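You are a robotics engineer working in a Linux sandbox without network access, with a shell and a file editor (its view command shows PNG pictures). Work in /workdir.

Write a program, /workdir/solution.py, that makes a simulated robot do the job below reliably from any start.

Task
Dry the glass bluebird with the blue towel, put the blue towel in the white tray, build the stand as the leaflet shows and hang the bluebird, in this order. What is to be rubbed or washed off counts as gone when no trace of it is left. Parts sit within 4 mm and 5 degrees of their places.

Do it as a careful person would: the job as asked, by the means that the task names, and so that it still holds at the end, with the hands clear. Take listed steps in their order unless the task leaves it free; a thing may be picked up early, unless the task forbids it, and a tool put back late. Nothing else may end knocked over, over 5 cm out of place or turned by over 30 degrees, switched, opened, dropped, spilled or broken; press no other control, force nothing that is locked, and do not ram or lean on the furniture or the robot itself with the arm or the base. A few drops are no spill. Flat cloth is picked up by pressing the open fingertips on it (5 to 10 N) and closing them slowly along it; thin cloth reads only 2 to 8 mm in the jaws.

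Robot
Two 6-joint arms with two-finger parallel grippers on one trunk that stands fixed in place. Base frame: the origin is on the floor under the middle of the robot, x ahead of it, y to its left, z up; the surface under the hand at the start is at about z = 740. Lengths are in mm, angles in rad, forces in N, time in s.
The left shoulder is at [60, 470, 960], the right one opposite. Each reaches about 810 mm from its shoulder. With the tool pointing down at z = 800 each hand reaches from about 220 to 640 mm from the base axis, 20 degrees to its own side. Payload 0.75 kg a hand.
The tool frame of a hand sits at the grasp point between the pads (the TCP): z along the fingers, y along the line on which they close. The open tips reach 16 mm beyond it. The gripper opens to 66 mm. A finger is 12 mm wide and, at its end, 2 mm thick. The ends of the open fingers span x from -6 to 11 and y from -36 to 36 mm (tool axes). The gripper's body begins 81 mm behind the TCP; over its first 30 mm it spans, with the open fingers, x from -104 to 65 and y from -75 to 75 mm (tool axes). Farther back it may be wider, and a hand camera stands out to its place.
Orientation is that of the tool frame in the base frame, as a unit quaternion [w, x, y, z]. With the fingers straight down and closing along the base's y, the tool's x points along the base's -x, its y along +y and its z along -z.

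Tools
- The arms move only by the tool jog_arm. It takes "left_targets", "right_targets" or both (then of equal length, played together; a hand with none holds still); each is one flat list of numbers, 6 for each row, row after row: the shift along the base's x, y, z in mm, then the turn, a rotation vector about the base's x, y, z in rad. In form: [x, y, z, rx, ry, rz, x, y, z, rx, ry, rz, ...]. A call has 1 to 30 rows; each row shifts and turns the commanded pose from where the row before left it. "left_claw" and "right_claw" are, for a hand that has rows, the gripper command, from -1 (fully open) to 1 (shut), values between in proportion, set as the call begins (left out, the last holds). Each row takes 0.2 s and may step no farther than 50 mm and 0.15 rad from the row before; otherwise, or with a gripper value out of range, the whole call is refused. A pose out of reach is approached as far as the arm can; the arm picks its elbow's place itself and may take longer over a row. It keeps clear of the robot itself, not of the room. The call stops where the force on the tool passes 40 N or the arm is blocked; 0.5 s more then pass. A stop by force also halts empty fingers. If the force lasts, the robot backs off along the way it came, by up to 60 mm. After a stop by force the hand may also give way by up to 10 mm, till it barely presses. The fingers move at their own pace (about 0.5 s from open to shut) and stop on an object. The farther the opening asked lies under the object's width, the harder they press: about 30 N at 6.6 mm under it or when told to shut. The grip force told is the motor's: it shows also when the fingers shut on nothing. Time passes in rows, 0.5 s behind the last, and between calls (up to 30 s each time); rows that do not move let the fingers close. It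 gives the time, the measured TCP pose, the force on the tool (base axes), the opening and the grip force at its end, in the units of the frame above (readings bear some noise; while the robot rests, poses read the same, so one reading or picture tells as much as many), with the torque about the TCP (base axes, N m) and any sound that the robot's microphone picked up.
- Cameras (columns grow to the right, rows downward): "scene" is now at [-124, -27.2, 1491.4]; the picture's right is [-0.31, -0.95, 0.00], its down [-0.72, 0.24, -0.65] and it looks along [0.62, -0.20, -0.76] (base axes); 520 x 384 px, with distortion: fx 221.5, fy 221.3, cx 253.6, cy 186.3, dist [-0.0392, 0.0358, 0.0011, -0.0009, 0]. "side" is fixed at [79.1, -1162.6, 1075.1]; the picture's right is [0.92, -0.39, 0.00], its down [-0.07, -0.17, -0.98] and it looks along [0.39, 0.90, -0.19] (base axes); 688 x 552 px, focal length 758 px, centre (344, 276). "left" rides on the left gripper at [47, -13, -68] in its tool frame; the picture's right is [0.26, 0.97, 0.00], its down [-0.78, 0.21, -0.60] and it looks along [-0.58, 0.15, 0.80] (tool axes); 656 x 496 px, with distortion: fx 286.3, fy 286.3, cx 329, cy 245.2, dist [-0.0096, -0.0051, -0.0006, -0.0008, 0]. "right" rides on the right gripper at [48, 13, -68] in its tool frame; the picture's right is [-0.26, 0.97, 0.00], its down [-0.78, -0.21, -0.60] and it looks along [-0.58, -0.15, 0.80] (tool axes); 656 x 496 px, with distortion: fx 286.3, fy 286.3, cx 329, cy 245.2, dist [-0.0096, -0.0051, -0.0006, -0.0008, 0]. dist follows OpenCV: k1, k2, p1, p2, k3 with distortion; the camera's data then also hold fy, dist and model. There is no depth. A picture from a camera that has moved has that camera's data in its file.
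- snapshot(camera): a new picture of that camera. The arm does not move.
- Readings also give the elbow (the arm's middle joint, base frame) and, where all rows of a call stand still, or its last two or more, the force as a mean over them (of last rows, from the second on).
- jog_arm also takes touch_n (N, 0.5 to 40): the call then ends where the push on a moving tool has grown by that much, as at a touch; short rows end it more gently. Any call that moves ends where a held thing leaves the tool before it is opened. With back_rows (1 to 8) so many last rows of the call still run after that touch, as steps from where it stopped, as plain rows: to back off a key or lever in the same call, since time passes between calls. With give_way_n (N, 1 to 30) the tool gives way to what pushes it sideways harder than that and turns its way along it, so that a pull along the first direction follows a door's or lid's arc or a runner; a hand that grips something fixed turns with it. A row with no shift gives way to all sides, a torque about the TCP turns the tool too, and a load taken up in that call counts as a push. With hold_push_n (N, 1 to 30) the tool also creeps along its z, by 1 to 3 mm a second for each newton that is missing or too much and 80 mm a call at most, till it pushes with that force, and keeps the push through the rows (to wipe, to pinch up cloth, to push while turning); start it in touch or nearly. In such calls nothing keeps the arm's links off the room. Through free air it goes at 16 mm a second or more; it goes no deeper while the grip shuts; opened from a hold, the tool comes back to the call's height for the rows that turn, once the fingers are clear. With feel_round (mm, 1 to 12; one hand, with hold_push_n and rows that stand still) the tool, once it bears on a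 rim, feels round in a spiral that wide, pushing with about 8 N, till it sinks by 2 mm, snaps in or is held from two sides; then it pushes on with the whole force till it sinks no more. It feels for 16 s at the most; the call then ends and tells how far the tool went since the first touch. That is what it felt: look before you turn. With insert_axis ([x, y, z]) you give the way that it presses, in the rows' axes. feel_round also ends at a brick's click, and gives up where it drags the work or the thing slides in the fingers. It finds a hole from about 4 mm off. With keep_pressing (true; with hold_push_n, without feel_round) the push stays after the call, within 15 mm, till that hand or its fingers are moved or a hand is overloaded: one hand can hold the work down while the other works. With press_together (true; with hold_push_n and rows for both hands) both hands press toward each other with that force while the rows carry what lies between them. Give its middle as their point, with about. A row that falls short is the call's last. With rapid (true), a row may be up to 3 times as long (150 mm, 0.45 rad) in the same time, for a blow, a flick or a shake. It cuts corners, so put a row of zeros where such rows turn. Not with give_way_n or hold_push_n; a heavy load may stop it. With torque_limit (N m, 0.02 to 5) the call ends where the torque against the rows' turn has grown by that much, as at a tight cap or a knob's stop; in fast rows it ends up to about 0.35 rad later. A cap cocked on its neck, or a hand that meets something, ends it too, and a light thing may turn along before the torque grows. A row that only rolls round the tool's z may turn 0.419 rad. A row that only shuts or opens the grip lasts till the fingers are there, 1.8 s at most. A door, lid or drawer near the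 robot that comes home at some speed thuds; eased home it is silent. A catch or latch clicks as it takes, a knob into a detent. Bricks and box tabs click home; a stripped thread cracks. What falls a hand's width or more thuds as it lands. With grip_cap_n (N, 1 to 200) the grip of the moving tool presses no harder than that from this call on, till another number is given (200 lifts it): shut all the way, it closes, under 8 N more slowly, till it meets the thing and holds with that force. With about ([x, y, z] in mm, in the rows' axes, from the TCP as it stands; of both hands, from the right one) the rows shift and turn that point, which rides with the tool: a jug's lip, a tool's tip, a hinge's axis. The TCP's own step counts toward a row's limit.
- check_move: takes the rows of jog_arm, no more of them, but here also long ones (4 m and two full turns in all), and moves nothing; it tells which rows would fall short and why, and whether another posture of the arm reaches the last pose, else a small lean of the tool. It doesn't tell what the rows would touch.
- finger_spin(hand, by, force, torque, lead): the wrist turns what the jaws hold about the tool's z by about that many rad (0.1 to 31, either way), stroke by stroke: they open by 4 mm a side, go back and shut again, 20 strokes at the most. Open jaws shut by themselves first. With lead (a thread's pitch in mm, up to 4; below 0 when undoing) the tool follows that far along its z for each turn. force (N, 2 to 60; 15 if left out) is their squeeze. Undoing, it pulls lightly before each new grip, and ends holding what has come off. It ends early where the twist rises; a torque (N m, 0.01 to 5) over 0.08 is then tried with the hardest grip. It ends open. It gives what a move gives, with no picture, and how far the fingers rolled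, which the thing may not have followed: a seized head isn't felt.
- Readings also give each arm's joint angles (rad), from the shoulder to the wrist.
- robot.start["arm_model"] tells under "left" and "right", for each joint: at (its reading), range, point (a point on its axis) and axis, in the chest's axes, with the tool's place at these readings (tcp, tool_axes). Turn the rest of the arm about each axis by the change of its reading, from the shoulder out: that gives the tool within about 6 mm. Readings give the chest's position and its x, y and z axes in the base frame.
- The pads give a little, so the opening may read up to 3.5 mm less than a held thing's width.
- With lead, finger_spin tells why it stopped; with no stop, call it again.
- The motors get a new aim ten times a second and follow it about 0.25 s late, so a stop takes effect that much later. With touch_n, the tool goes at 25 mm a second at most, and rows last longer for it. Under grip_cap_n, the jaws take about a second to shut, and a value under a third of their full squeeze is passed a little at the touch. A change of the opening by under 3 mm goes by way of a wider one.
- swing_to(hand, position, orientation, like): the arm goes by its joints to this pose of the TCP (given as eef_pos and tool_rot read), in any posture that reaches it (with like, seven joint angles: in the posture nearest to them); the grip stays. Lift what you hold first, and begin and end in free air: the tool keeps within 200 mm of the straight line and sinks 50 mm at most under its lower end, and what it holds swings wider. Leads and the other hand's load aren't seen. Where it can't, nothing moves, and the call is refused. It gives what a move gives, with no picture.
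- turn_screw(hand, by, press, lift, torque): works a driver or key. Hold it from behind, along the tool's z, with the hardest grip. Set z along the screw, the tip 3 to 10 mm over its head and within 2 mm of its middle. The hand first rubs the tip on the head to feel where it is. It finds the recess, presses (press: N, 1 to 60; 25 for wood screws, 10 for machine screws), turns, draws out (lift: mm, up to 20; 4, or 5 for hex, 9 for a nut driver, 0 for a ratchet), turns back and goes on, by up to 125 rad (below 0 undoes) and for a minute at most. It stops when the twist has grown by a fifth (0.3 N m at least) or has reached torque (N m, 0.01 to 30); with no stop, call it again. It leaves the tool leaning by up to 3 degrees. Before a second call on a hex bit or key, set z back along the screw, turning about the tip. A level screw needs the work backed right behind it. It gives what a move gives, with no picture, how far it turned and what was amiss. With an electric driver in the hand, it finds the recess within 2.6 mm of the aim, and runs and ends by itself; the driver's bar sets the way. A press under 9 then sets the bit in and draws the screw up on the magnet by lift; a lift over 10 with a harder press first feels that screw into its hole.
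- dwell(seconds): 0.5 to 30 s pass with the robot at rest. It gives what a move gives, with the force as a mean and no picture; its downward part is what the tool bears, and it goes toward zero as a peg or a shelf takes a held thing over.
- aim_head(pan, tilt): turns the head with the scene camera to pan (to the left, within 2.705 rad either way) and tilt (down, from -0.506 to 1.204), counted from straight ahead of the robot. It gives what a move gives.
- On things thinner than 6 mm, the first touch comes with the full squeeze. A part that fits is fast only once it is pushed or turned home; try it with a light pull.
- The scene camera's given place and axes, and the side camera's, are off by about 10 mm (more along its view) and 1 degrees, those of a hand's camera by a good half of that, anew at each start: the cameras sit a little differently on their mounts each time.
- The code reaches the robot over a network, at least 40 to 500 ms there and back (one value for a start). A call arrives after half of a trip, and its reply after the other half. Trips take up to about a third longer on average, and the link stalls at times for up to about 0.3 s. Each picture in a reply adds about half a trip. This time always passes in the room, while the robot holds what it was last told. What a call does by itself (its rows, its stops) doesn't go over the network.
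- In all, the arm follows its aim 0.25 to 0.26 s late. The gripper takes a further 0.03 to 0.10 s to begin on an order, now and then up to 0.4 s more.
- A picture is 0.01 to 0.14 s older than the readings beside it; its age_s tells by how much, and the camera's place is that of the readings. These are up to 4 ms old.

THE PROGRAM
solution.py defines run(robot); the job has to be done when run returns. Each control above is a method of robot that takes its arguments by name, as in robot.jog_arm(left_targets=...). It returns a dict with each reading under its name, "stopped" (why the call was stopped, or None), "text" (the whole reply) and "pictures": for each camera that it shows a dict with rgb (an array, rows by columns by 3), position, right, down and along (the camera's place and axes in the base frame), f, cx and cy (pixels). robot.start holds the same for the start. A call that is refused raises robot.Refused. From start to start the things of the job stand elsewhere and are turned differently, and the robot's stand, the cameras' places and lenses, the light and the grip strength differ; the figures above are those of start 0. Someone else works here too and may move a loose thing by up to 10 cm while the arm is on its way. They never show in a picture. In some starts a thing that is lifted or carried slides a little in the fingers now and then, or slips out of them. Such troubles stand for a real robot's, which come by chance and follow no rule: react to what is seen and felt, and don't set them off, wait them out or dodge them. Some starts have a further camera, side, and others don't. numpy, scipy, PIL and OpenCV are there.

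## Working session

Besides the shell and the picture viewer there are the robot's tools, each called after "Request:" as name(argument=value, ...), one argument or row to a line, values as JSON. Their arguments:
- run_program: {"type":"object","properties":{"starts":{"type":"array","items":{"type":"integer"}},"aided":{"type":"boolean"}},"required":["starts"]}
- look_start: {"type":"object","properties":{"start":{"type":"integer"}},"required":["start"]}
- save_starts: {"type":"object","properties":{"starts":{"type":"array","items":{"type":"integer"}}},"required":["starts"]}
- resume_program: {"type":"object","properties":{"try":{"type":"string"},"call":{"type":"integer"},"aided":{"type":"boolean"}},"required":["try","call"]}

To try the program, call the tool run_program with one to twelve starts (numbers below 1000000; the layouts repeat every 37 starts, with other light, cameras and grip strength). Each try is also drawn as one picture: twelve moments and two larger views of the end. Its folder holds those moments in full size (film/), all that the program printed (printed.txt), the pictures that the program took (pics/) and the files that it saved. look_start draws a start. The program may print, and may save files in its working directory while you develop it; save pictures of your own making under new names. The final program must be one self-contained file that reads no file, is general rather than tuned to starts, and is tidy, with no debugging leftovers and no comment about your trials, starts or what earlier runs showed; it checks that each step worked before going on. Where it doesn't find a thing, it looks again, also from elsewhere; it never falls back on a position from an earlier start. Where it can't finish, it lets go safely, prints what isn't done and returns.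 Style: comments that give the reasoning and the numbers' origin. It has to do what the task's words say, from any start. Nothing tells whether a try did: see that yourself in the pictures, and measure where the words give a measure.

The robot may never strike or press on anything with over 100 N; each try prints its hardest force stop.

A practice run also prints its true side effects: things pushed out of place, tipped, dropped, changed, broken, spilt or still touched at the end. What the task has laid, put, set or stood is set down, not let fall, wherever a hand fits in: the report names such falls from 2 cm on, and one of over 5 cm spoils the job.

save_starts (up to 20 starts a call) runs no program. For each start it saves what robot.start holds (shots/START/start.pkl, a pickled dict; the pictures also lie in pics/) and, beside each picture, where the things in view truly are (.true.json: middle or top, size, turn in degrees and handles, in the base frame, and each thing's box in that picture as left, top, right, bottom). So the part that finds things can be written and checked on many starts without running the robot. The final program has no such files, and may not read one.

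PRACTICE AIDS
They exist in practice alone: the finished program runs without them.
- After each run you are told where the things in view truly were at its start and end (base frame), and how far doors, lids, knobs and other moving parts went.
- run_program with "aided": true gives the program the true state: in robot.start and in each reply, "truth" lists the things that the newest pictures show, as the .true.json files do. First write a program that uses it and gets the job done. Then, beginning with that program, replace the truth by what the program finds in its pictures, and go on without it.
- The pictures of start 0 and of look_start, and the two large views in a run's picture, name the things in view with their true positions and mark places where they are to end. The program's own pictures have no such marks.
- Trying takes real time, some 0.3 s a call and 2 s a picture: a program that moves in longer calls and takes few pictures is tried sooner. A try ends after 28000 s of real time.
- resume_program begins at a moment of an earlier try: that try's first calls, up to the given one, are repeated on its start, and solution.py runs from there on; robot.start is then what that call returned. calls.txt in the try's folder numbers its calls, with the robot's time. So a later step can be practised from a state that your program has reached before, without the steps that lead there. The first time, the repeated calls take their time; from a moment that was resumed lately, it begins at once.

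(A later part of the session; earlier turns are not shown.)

View /workdir/dev/m.png

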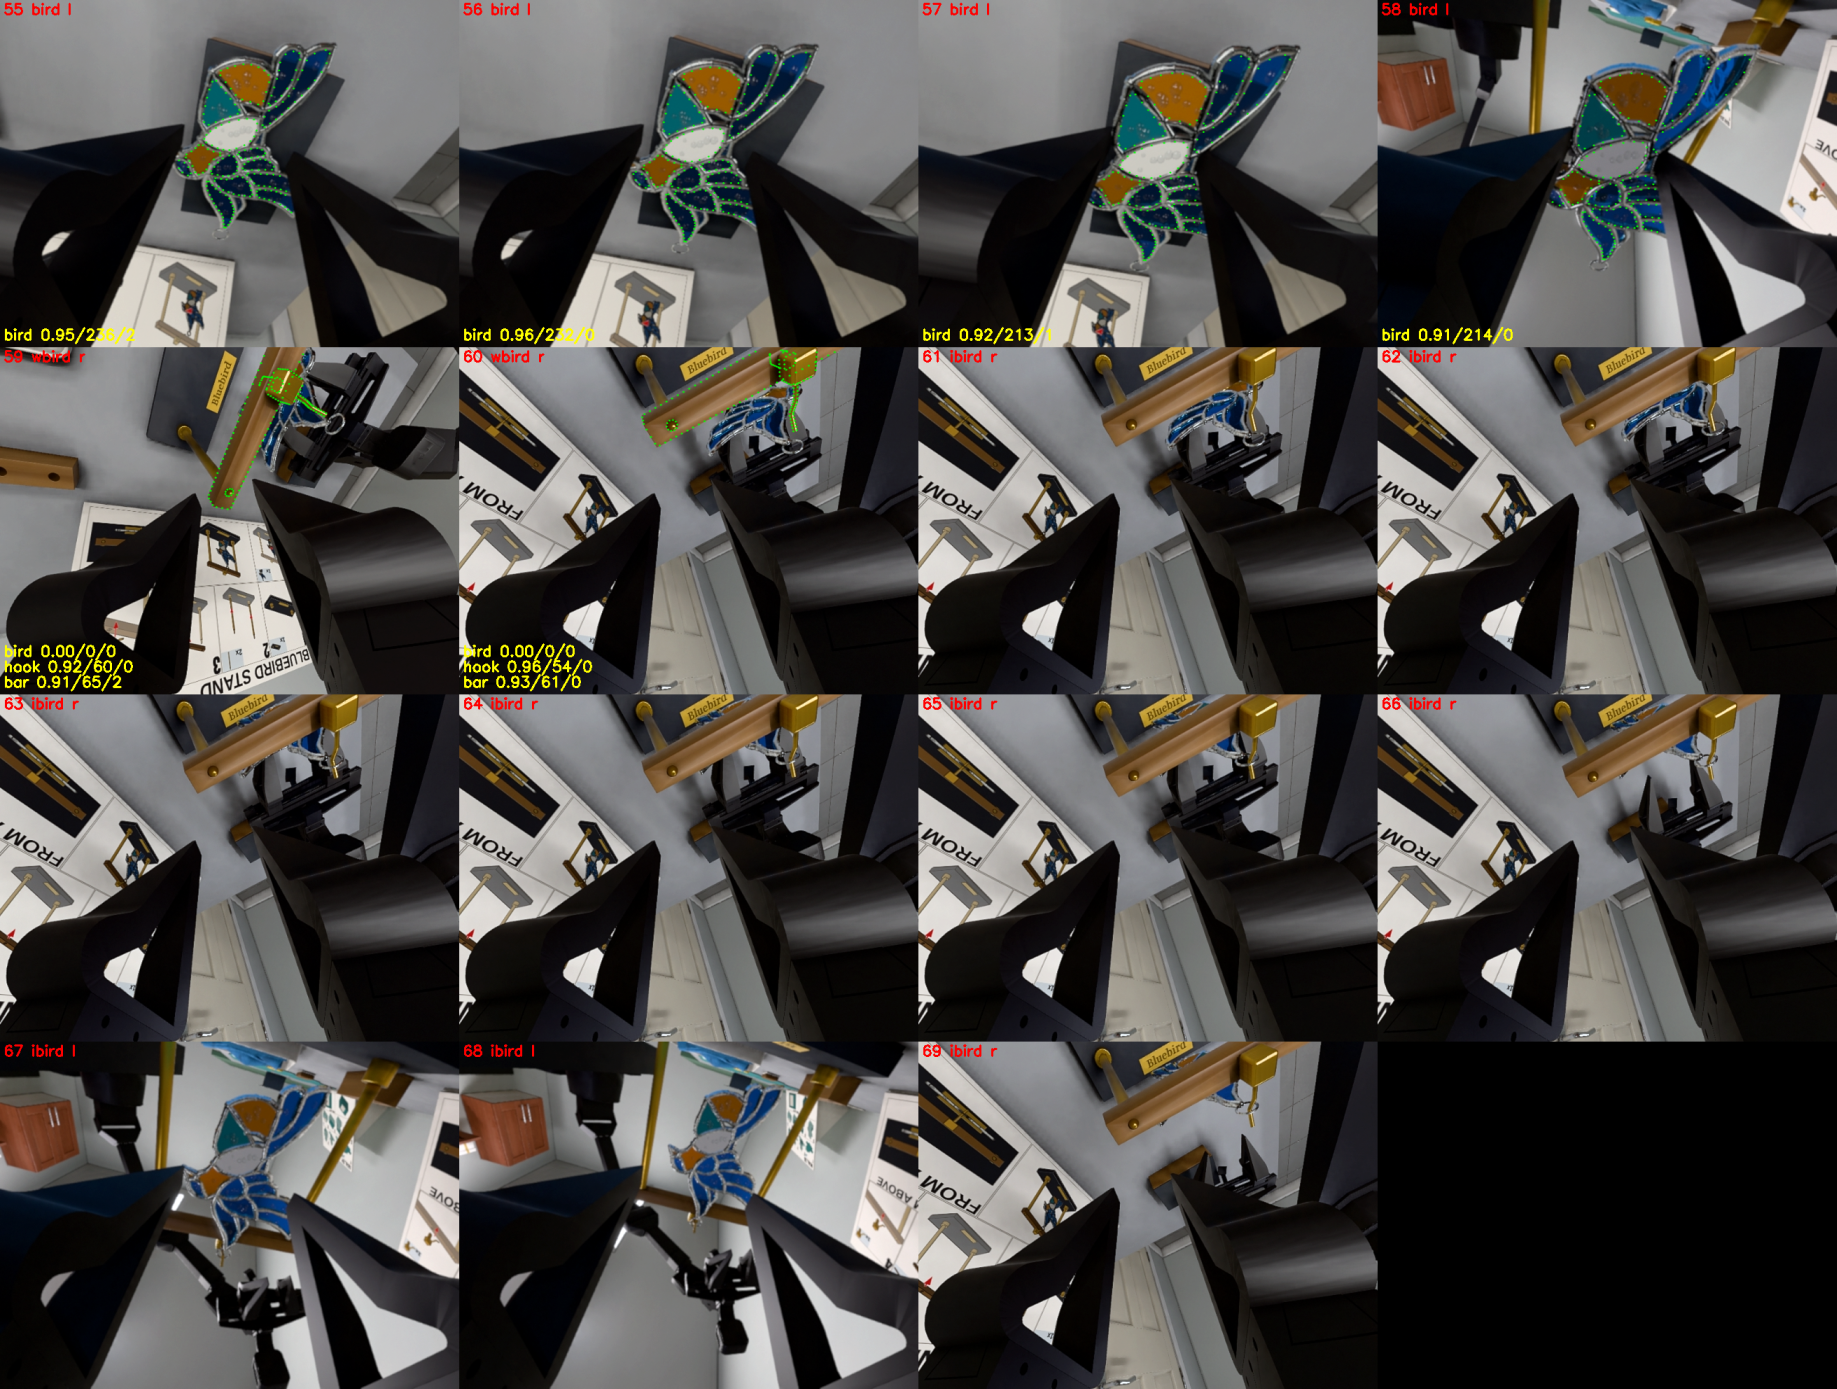

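View /workdir/runs/014_start17/film.png

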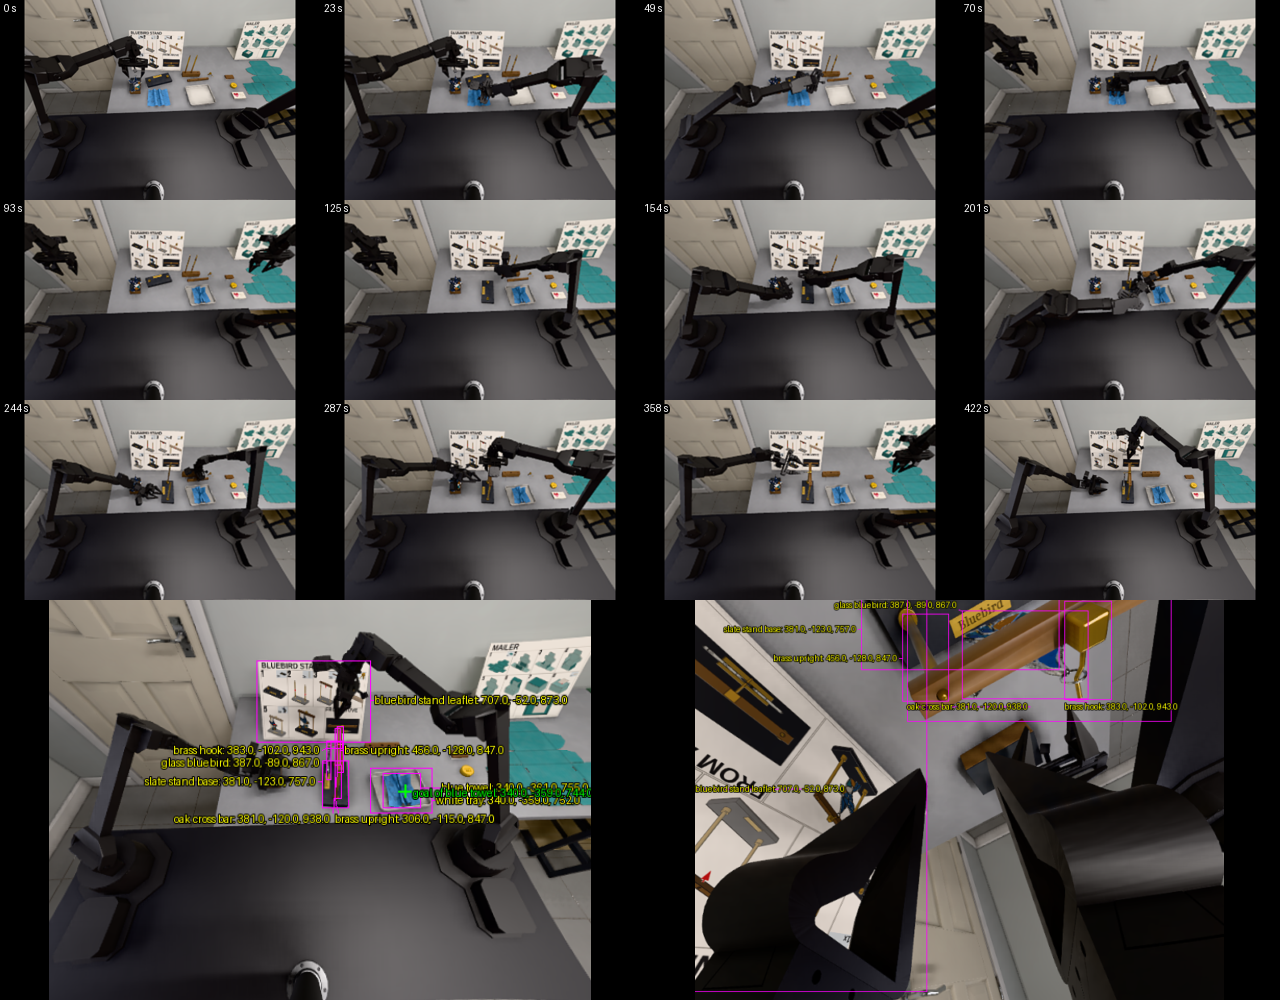

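```bash
cd /workdir && wc -l src/*.py dev/*.py && cat src/a_geom.py src/c_vision.py
```

```text
   281 src/a_geom.py
   234 src/c_vision.py
    91 src/d_models.py
    84 src/d_things.py
   226 src/e_belief.py
   243 src/f_arm.py
    76 src/g_rig.py
    88 src/h_hands.py
    69 dev/aid.py
    82 dev/base.py
   108 dev/dv.py
    46 dev/e1.py
   111 dev/e2.py
    81 dev/errmodel.py
    38 dev/fitbase.py
    16 dev/mont.py
    22 dev/ortho0.py
    20 dev/show.py
    20 dev/t.py
     4 dev/t2.py
    14 dev/tab.py
  1954 total
import itertools

import cv2
import numpy as np
from scipy import ndimage
from scipy.spatial.transform import Rotation

# ----------------------------------------------------------------------------------------------
# Geometry. A pose is a 4 x 4 matrix in the base frame; lengths are in mm, angles in rad.
# ----------------------------------------------------------------------------------------------
TABLE = 740.0
EX, EY, EZ = np.eye(3)


class Trouble(Exception):
    """A step did not work as it should."""


def vec(*a):
    return np.array(a, float)


def unit(v):
    v = np.asarray(v, float)
    return v / np.maximum(np.linalg.norm(v, axis=-1, keepdims=True), 1e-12)


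def norm(v):
    return float(np.linalg.norm(v))


def wrap(a, period=2 * np.pi):
    return (a + period / 2) % period - period / 2


def turn(w):
    return cv2.Rodrigues(np.asarray(w, float))[0]


def turn_of(R):
    return Rotation.from_matrix(R).as_rotvec()


def about(axis, a):
    """Turns about x (0), y (1) or z (2) for any array of angles."""
    a = np.asarray(a, float)
    i, j = (axis + 1) % 3, (axis + 2) % 3
    R = np.zeros(a.shape + (3, 3))
    R[..., axis, axis] = 1
    R[..., i, i] = R[..., j, j] = np.cos(a)
    R[..., j, i] = np.sin(a)
    R[..., i, j] = -np.sin(a)
    return R


def pose(p=(0, 0, 0), R=np.eye(3)):
    p, R = np.asarray(p, float), np.asarray(R, float)
    T = np.zeros(np.broadcast_shapes(p.shape[:-1], R.shape[:-2]) + (4, 4))
    T[..., :3, :3], T[..., :3, 3], T[..., 3, 3] = R, p, 1
    return T


def flat(x, y, yaw, z=TABLE):
    return pose((x, y, z), about(2, yaw))


def inv(T):
    return np.linalg.inv(T)


def at(T, p):
    """Points p of the frame T in the frame that T is given in."""
    return np.asarray(p, float) @ T[:3, :3].T + T[:3, 3]


def shifted(T, d):
    return pose(T[..., :3, 3] + d, T[..., :3, :3])


def nudged(T, x):
    """T shifted by x[:3] and turned by x[3:6] about its own origin (outer axes)."""
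    return pose(T[:3, 3] + x[:3], turn(x[3:6]) @ T[:3, :3])


def gap_between(A, B):
    """The nudge that takes A to B."""
    return np.r_[B[:3, 3] - A[:3, 3], turn_of(B[:3, :3] @ A[:3, :3].T)]


def yaw_of(T):
    return float(np.arctan2(T[1, 0], T[0, 0]))


def heading(a):
    return vec(np.cos(a), np.sin(a), 0)


def tool_axes(azimuth, tilt, roll=0.0):
    """Fingers down, then leant by tilt so that they point toward azimuth, then rolled about their
    own axis. With no roll the jaws close along a level line and the camera hangs underneath."""
    return about(2, azimuth) @ about(1, np.pi - np.asarray(tilt)) @ about(2, roll)


# ----------------------------------------------------------------------------------------------
# Arm kinematics. The link lengths and joint ranges are those of robot.start["arm_model"].
# Joints: waist, shoulder, elbow, forearm roll, wrist pitch, wrist roll; the left arm's waist and
# rolls count the other way round, which is undone when they are read.
# ----------------------------------------------------------------------------------------------
SHOULDER = {"left": vec(60, 470, 960), "right": vec(60, -470, 960)}
UPPER_ARM, UPPER_KINK, FOREARM, HAND = 305.9, 0.1974, 300.0, 199.8
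# The ranges less a margin. The wrist pitch stays positive and the elbow a little bent: that keeps
# every path in joint space clear of the two singular postures.
Q_LOW = vec(-2.0, -1.2, 0.55, -2.9, 0.15, -2.95)
Q_HIGH = vec(2.0, 1.19, 2.95, 2.9, 2.10, 2.95)


def forward(side, q):
    """Tool pose, elbow and wrist centre for any array of joint vectors."""
    q = np.asarray(q, float)
    R = about(2, q[..., 0])
    elbow = SHOULDER[side] + UPPER_ARM * (R @ about(1, q[..., 1] + UPPER_KINK))[..., 2]
    R = R @ about(1, q[..., 1] + q[..., 2])
    wrist = elbow + FOREARM * R[..., 2]
    R = R @ about(2, q[..., 3]) @ about(1, q[..., 4]) @ about(2, q[..., 5])
    return pose(wrist + HAND * R[..., 2], R), elbow, wrist


def inverse(side, T):
    """Joint vectors (elbow up) for any array of tool poses; NaN where the arm is too short."""
    R = T[..., :3, :3]
    w = T[..., :3, 3] - HAND * R[..., 2] - SHOULDER[side]
    c = ((w * w).sum(-1) - UPPER_ARM ** 2 - FOREARM ** 2) / (2 * UPPER_ARM * FOREARM)
    bend = np.arccos(np.where(np.abs(c) <= 1, c, np.nan))
    waist = np.arctan2(w[..., 1], w[..., 0])
    lean = (np.arctan2(np.hypot(w[..., 0], w[..., 1]), w[..., 2])
            - np.arctan2(FOREARM * np.sin(bend), UPPER_ARM + FOREARM * c))
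    M = np.swapaxes(about(2, waist) @ about(1, lean + bend), -1, -2) @ R
    return np.stack([waist, lean - UPPER_KINK, bend + UPPER_KINK, np.arctan2(M[..., 1, 2], M[..., 0, 2]),
                     np.arccos(np.clip(M[..., 2, 2], -1, 1)), np.arctan2(M[..., 2, 1], -M[..., 2, 0])], -1)


def joint_room(q):
    """The least distance of any joint from its limit; negative where a pose is out of reach."""
    return np.nan_to_num(np.minimum(q - Q_LOW, Q_HIGH - q).min(-1), nan=-1.0)


# ----------------------------------------------------------------------------------------------
# Clearance. The robot and what it carries are sets of balls (x, y, z, radius), the room is boxes.
# ----------------------------------------------------------------------------------------------
def balls_along(a, b, r, step=None):
    a, b = np.asarray(a, float), np.asarray(b, float)
    n = int(np.ceil(norm(b - a) / (step or 1.2 * r))) + 1
    return np.c_[np.linspace(a, b, n), np.full(n, r)]


# A finger tapers from its 2 x 10 mm end at z = 16 to about 40 mm at the slide; y counts from the pad.
FINGER_BALLS = np.vstack([balls_along((x0, y, z), (x1, y, z), r, 1.7 * r) for x0, x1, y, z, r in (
    (0, 7.5, 1.3, 14.2, 1.9), (-0.5, 7.3, 2.6, 10, 2.7), (-1.5, 7.4, 4.1, 4.5, 3.6), (-3, 7.4, 6, -2.5, 4.8),
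    (-4, 7.6, 8.4, -11, 6.3), (-6, 8.3, 11.2, -21, 8.2), (-6, 8, 17, -35, 13), (-3, 5, 18, -52, 17), (0, 0, 18, -68, 21))])


def finger_balls(opening):
    one = FINGER_BALLS + (0, opening / 2, 0, 0)
    return np.vstack([one, one * (1, -1, 1, 1)])


def palm_balls(side):
    """The slide (150 mm wide), the bracket on the -x side, the motor and the hand's camera."""
    y = -13 if side == "left" else 13
    return np.vstack([balls_along((0, -58, -101), (0, 58, -101), 28, 24), balls_along((-35, 0, -114), (-80, 0, -110), 33, 24),
                      balls_along((0, 0, -130), (0, 0, -200), 40), balls_along((49, y, -73), (40, y, -95), 21)])


class Box:
    def __init__(self, low, high, T=np.eye(4)):
        low, high = np.asarray(low, float), np.asarray(high, float)
        self.frame, self.half = T @ pose((low + high) / 2), (high - low) / 2

    def moved(self, T):
        return Box(-self.half, self.half, T @ self.frame)

    def distance(self, p):
        d = np.abs((p - self.frame[:3, 3]) @ self.frame[:3, :3]) - self.half
        return np.linalg.norm(np.maximum(d, 0), axis=-1) + np.minimum(d.max(-1), 0)

    def blocks(self, points, eye):
        """Whether it lies between eye and points (arrays that broadcast)."""
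        a, d = (points - self.frame[:3, 3]) @ self.frame[:3, :3], (eye - points) @ self.frame[:3, :3] + 1e-9
        t0, t1 = (-self.half - a) / d, (self.half - a) / d
        return np.minimum(t0, t1).max(-1).clip(0) < np.maximum(t0, t1).min(-1).clip(None, 1)

    def balls(self):
        r = max(self.half.min(), self.half.max() / 10)
        inner = np.maximum(self.half - r, 0)
        grid = np.stack(np.meshgrid(*[np.linspace(-h, h, int(np.ceil(h / r)) + 1) for h in inner]), -1).reshape(-1, 3)
        return np.c_[at(self.frame, grid), np.full(len(grid), 1.15 * r)]


def balls_block(balls, points, eye):
    """Whether any of the balls lies between eye and points (arrays that broadcast)."""
    d = eye - points
    length = np.linalg.norm(d, axis=-1, keepdims=True)
    d = d / length
    along = d @ balls[:, :3].T - (d * points).sum(-1, keepdims=True)
    square = (balls[:, :3] ** 2).sum(1) + (points ** 2).sum(-1, keepdims=True) - 2 * points @ balls[:, :3].T
    return ((square - along ** 2 < balls[:, 3] ** 2) & (along > -0.5 * balls[:, 3]) & (along < length)).any(-1)


def clearance(balls, boxes):
    """The least gap between each set of balls (..., n, 4) and the boxes."""
    least = np.full(balls.shape[:-2], 1e3)
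    points = balls[..., :3].reshape(-1, 3)
    low, high = np.nanmin(points, 0), np.nanmax(points, 0)
    for box in boxes:
        centre, reach = box.frame[:3, 3], np.abs(box.frame[:3, :3]) @ box.half + 90
        if np.all(centre - reach < high) and np.all(centre + reach > low):
            least = np.minimum(least, (box.distance(balls[..., :3]) - balls[..., 3]).min(-1))
    return least


def moved_balls(T, balls):
    centres = balls[:, :3] @ np.swapaxes(T[..., :3, :3], -1, -2) + T[..., None, :3, 3]
    return np.concatenate([centres, np.broadcast_to(balls[:, 3:], centres.shape[:-1] + (1,))], -1)


def link_balls(side, elbow, wrist):
    s = np.linspace(0, 1, 8)[:, None]
    upper = SHOULDER[side] + s[3:] * (elbow[..., None, :] - SHOULDER[side])
    fore = elbow[..., None, :] + s * (wrist - elbow)[..., None, :]
    centres = np.concatenate([upper, fore], -2)
    return np.concatenate([centres, np.full(centres.shape[:-1] + (1,), 46.0)], -1)


def find_path(start, goal, free, rng):
    """A path in joint space, as a list of corners: straight if that is free, else by two random
    trees that grow toward each other, then shortened. free(q) tells it for an array of postures."""
    weight = vec(3, 3, 2, 0.6, 0.8, 0.5)        # about the lever of each joint, in 200 mm

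    def steps(a, b):
        return np.linspace(a, b, int(norm((b - a) * weight) / 0.05) + 2)[1:]

    def clear(a, b):
        return bool(free(steps(a, b)).all())

    def grow(tree, target):
        near = int(np.argmin(np.linalg.norm((np.array([n for n, _ in tree]) - target) * weight, axis=1)))
        line = steps(tree[near][0], target)
        ok = free(line)
        n = len(line) if ok.all() else int(np.argmin(ok)) - 1
        if n > 0:
            tree.append((line[n - 1], near))
        return n > 0, ok.all()

    def branch(tree):
        out, k = [], len(tree) - 1
        while k is not None:
            out.append(tree[k][0])
            k = tree[k][1]
        return out

    if clear(start, goal):
        return [start, goal]
    trees = [[(start, None)], [(goal, None)]]
    for k in range(400):
        a, b = trees[k % 2], trees[1 - k % 2]
        sample = start + rng.random() * (goal - start) + rng.normal(size=6) * (0.15 + k / 400) / np.sqrt(weight)
        sample[1] -= 0.3 * rng.random()          # the free room is above the table
        if grow(a, np.clip(sample, Q_LOW, Q_HIGH))[0] and grow(b, a[-1][0])[1]:
            path = branch(trees[0])[::-1] + branch(trees[1])[1:]
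            break
    else:
        return None
    for _ in range(40):
        if len(path) < 3:
            break
        i, j = np.sort(rng.choice(len(path) - 1, 2, replace=False))
        a, b = (path[k] + rng.random() * (path[k + 1] - path[k]) for k in (i, j))
        if clear(a, b):
            path = path[:i + 1] + [a, b] + path[j + 1:]
    return path


# ----------------------------------------------------------------------------------------------
# Pictures
# ----------------------------------------------------------------------------------------------
class View:
    """One picture, balanced on the grey table, with the camera's lens and its place as told."""

    def __init__(self, picture):
        rgb = picture["rgb"].astype(np.float32)
        some = rgb[::4, ::4].reshape(-1, 3)
        top, low = some.max(1), some.min(1)
        grey = some[(low > 45) & (top < 245) & (top - low < 0.3 * top)]
        white = np.median(grey / grey.mean(1, keepdims=True), 0) * np.median(grey.mean(1)) if len(grey) > 200 else 130.0
        self.rgb = (rgb / white).astype(np.float32)         # the table reads about 1, 1, 1
        self.height, self.width = rgb.shape[:2]
        self.focal = vec(picture["f"], picture.get("fy", picture["f"]))
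        self.middle = vec(picture["cx"], picture["cy"])
        self.lens = np.asarray(picture.get("dist", np.zeros(5)), float)
        axes = np.column_stack([picture["right"], picture["down"], picture["along"]])
        self.told = pose(picture["position"], Rotation.from_matrix(axes).as_matrix())
        self.camera = self.told
        self.hidden = np.zeros(rgb.shape[:2], bool)         # by the camera's own fingers
        self.arms = np.zeros((0, 4))                        # balls of the robot that may stand in the way

    def bent(self, n):
        k1, k2, p1, p2, k3 = self.lens
        x, y = n[..., 0], n[..., 1]
        r = np.minimum(x * x + y * y, 3.0)                  # past the picture's corners the model folds back
        g = 1 + r * (k1 + r * (k2 + r * k3))
        return np.stack([x * g + 2 * p1 * x * y + p2 * (r + 2 * x * x), y * g + p1 * (r + 2 * y * y) + 2 * p2 * x * y], -1)

    def pixel(self, points, camera=None):
        camera = self.camera if camera is None else camera
        d = (np.asarray(points, float) - camera[:3, 3]) @ camera[:3, :3]
        return self.middle + self.focal * self.bent(np.clip(d[..., :2] / np.maximum(d[..., 2:], 1e-3), -20, 20))

    def ray(self, pixels):
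        want = (np.asarray(pixels, float) - self.middle) / self.focal
        n = want.copy()
        for _ in range(5):
            n += want - self.bent(n)
        return unit(np.concatenate([n, np.ones(n.shape[:-1] + (1,))], -1) @ self.camera[:3, :3].T)

    def on_level(self, pixels, z):
        d, eye = self.ray(pixels), self.camera[:3, 3]
        return eye + d * ((z - eye[2]) / np.minimum(d[..., 2:], -1e-3))

    def sees(self, pixels, border=3):
        u, v = pixels[..., 0], pixels[..., 1]
        inside = (u > border) & (u < self.width - 1 - border) & (v > border) & (v < self.height - 1 - border)
        return inside & ~self.hidden[np.clip(v, 0, self.height - 1).astype(int), np.clip(u, 0, self.width - 1).astype(int)]

    def sample(self, pixels, image=None):
        image = self.rgb if image is None else image
        flat_ = pixels.reshape(-1, pixels.shape[-2], 2).astype(np.float32)
        out = cv2.remap(image, flat_[..., 0], flat_[..., 1], cv2.INTER_LINEAR, borderMode=cv2.BORDER_REPLICATE)
        return out.reshape(pixels.shape[:-1] + image.shape[2:])


# ----------------------------------------------------------------------------------------------
# Models and their fit to pictures. A model is a list of shapes in the thing's own frame. Each
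# shape gives the points of its outline as seen from an eye, and says which lines of sight it
# blocks. An outline point carries its way out of the shape and a contrast: the weights of red,
# green and blue that are higher inside than outside.
# ----------------------------------------------------------------------------------------------
WARM = vec(0.6, 0.4, -1.0)          # brass or oak against anything grey, however bright
DARK = vec(-0.33, -0.33, -0.33)     # slate against the table
BRIGHT = -DARK
GLOW = vec(0.9, 0.7, -0.6)          # a lit brass or oak face against slate or shade
HOLE = vec(-1.0, -0.8, 0.0)         # a hole in brass or oak
YELLOW = vec(-0.8, 2.2, -1.4)       # brass against oak as well as against grey
BLUE = vec(-1.2, 0.0, 0.9)          # dark blue glass against its lead
TEAL = vec(-1.2, 0.6, 0.6)


def outline(points, tangents, outward, contrast):
    points = np.asarray(points, float)
    return np.hstack([points] + [np.broadcast_to(a, points.shape) for a in (tangents, outward, contrast)])


def spaced(a, b, step):
    n = max(int(norm(b - a) / step), 2)
    return a + (b - a) * ((np.arange(n) + 0.5) / n)[:, None]


class Prism:
    """A rectangle (x0, x1, y0, y1, z) swept to another. skip names the faces (axis, end) whose
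    edges do not count, such as the one on the table, which contact shadow blurs. With rounding the
    shape is that much larger all round."""

    def __init__(self, lower, upper, contrast, step=4.0, skip=(), rounding=0.0):
        self.rounding = rounding
        c = np.array([[[(r[i], r[2 + j], r[4]) for r in (lower, upper)] for j in (0, 1)] for i in (0, 1)], float)
        self.normals, self.offsets, self.edges = np.zeros((3, 2, 3)), np.zeros((3, 2)), []
        for axis, end in np.ndindex(3, 2):
            face = c.take(end, axis)
            n = unit(np.cross(face[1, 1] - face[0, 0], face[0, 1] - face[1, 0]))
            n *= np.sign(n @ (face.mean((0, 1)) - c.mean((0, 1, 2))))
            self.normals[axis, end], self.offsets[axis, end] = n, n @ face[0, 0]
        for k, a, b in np.ndindex(3, 2, 2) if contrast is not None else ():
            one, two = ((k + 1) % 3, a), ((k + 2) % 3, b)
            if one not in skip and two not in skip:
                p, q = np.transpose(c, (one[0], two[0], k, 3))[a, b]
                way = unit(self.normals[one] + self.normals[two])
                self.edges.append((one, two, outline(spaced(p, q, step), unit(q - p), way, contrast)))
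        self.corners = c.reshape(-1, 3)

    def outline(self, eye):
        facing = self.normals @ eye > self.offsets
        parts = [rows.copy() for one, two, rows in self.edges if facing[one] != facing[two]]
        for rows in parts if self.rounding else ():
            way = unit(np.cross(rows[0, 3:6], eye - rows[0, :3]))
            rows[:, :3] += self.rounding * way * np.sign(way @ rows[0, 6:9])
        return parts

    def blocks(self, points, eye):
        normals = self.normals.reshape(6, 3)
        depth, rate = self.offsets.ravel() + 0.55 * self.rounding - 0.3 - points @ normals.T, (eye - points) @ normals.T
        t = depth / np.where(np.abs(rate) < 1e-9, 1e-9, rate)
        return np.where(rate < 0, t, 0).max(1).clip(0) < np.where(rate >= 0, t, 1).min(1).clip(None, 1)


def cuboid(low, high, contrast, step=4.0, skip=(), rounding=0.0):
    (x0, y0, z0), (x1, y1, z1) = np.add(low, rounding), np.subtract(high, rounding)
    return Prism((x0, x1, y0, y1, z0), (x0, x1, y0, y1, z1), contrast, step, skip, rounding)


class Cylinder:
    """From a to b; with tip it tapers to that radius. With rim, the edge of its end at b counts."""

    def __init__(self, a, b, radius, contrast, step=4.0, tip=None, rim=False):
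        self.a, self.b = np.asarray(a, float), np.asarray(b, float)
        self.radii, self.rim = (radius, radius if tip is None else tip), rim
        self.radius, self.contrast, self.step, self.axis = min(self.radii), contrast, step, unit(self.b - self.a)

    def outline(self, eye):
        along, length = (eye - self.a) @ self.axis, norm(self.b - self.a)
        across = eye - self.a - along * self.axis
        c = (self.radii[0] + (self.radii[1] - self.radii[0]) * along / length) / max(norm(across), 1e-6)
        if abs(c) >= 1 or self.contrast is None:
            return []
        u = unit(across)
        v, parts = np.cross(self.axis, u), []
        for w in (c * u + s * np.sqrt(1 - c * c) * v for s in (-1, 1)):
            p, q = self.a + self.radii[0] * w, self.b + self.radii[1] * w
            parts.append(outline(spaced(p, q, self.step), unit(q - p), w, self.contrast))
        if self.rim:
            turns = vec(-1.1, -0.8, -0.3, 0.3, 0.8, 1.1)[:, None]
            w = np.cos(turns) * (-u if along > length else u) + np.sin(turns) * v
            parts.append(outline(self.b + self.radii[1] * w, np.cross(self.axis, w), unit(w + self.axis), self.contrast))
        return parts

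    def blocks(self, points, eye):
        d, o = eye - points, points - self.a
        da, oa = d @ self.axis, o @ self.axis
        dr, orr = d - da[:, None] * self.axis, o - oa[:, None] * self.axis
        a, b = (dr * dr).sum(1) + 1e-9, (dr * orr).sum(1)
        root = b * b - a * ((orr * orr).sum(1) - (self.radius - 0.3) ** 2)
        s = np.sqrt(np.maximum(root, 0))
        da = np.where(np.abs(da) < 1e-9, 1e-9, da)
        caps = np.array([0.3 - oa, norm(self.b - self.a) - 0.3 - oa]) / da
        return (root > 0) & (np.maximum(np.maximum((-b - s) / a, caps.min(0)), 0)
                             < np.minimum(np.minimum((-b + s) / a, caps.max(0)), 1))


class Mark:
    """A closed line (counter-clockwise about its normal) on a flat face."""

    def __init__(self, corners, normal, contrast, step=2.0):
        corners, self.normal = np.asarray(corners, float), np.asarray(normal, float)
        parts = []
        for a, b in zip(corners, np.roll(corners, -1, 0)):
            points = spaced(a, b, step) if norm(b - a) > 1.5 * step else [(a + b) / 2]
            parts.append(outline(points, unit(b - a), np.cross(unit(b - a), self.normal), contrast))
        self.rows = np.vstack(parts)

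    def outline(self, eye):
        return [self.rows] if unit(eye - self.rows[0, :3]) @ self.normal > 0.15 else []

    def blocks(self, points, eye):
        return np.zeros(len(points), bool)


def circle(centre, radius, contrast, up=1, n=20):
    a = up * np.arange(n) * 2 * np.pi / n
    ring = np.c_[np.cos(a), np.sin(a), 0 * a] * radius / np.cos(np.pi / n)
    return Mark(np.asarray(centre, float) + ring, up * EZ, contrast, step=99)


def rectangle(centre, half_x, half_y, contrast, step=2.0, up=1):
    corners = np.array([(-1, -1, 0), (1, -1, 0), (1, 1, 0), (-1, 1, 0)][::up]) * (half_x, half_y, 0)
    return Mark(np.asarray(centre, float) + corners, up * EZ, contrast, step)


def visible_outline(view, camera, things, k):
    """The outline points of things[k] that the camera sees; things is a list of (model, pose)."""
    model, T = things[k]
    eye = camera[:3, 3]
    rows = [r for shape in model for r in shape.outline(at(inv(T), eye))]
    if not rows:
        return np.zeros((0, 12))
    rows = np.vstack(rows)
    world = at(T, rows[:, :3])
    keep = view.sees(view.pixel(world, camera)) & ((world - eye) @ camera[:3, 2] > 20) & ~balls_block(view.arms, world, eye)
    for other, U in things:
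        back = inv(U)
        for shape in other:
            keep &= ~shape.blocks(at(back, world), at(back, eye))
    return rows[keep]


def find_edges(view, camera, T, rows, reach):
    """For each outline point the best edge within reach units across it: its pixel, the outline's
    normal there (units to a pixel) and the edge's strength. A unit is 0.8 px and 0.25 mm together."""
    p = view.pixel(at(T, rows[:, :3]), camera)
    t = unit(view.pixel(at(T, rows[:, :3] + 0.1 * rows[:, 3:6]), camera) - p)
    n = np.c_[t[:, 1], -t[:, 0]]
    out = view.pixel(at(T, rows[:, :3] + 0.1 * rows[:, 6:9]), camera) - p
    size = 0.8 + 0.25 * view.focal[0] / np.linalg.norm(at(T, rows[:, :3]) - camera[:3, 3], axis=1)
    n *= np.where((n * out).sum(1) < 0, -size, size)[:, None]
    s = np.arange(-reach - 2, reach + 2.01, 0.5)
    line = p[:, None] + s[:, None] * n[:, None]
    colours = sum(view.sample(line + side * t[:, None]) for side in (-1.0, 0.0, 1.0)) / 3
    fall = -ndimage.gaussian_filter1d((colours * rows[:, None, 9:]).sum(-1), 1.6, axis=1, order=1) * 2
    fall *= view.sees(line, 1)
    peak = np.zeros(fall.shape, bool)
    peak[:, 3:-3] = ((fall[:, 1:-1] >= fall[:, :-2]) & (fall[:, 1:-1] > fall[:, 2:]))[:, 2:-2]
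    worth = np.where(peak, np.sqrt(np.maximum(fall, 0)) * np.exp(-0.5 * (s / (0.8 * reach)) ** 2), 0)
    i, j = np.arange(len(p)), np.clip(worth.argmax(1), 1, len(s) - 2)
    a, b, c = fall[i, j - 1], fall[i, j], fall[i, j + 1]
    offset = s[j] + 0.25 * np.clip((a - c) / np.minimum(a - 2 * b + c, -1e-9), -1, 1)
    return p + offset[:, None] * n, n / size[:, None] ** 2, np.where(worth.max(1) > 0, b, 0)
```

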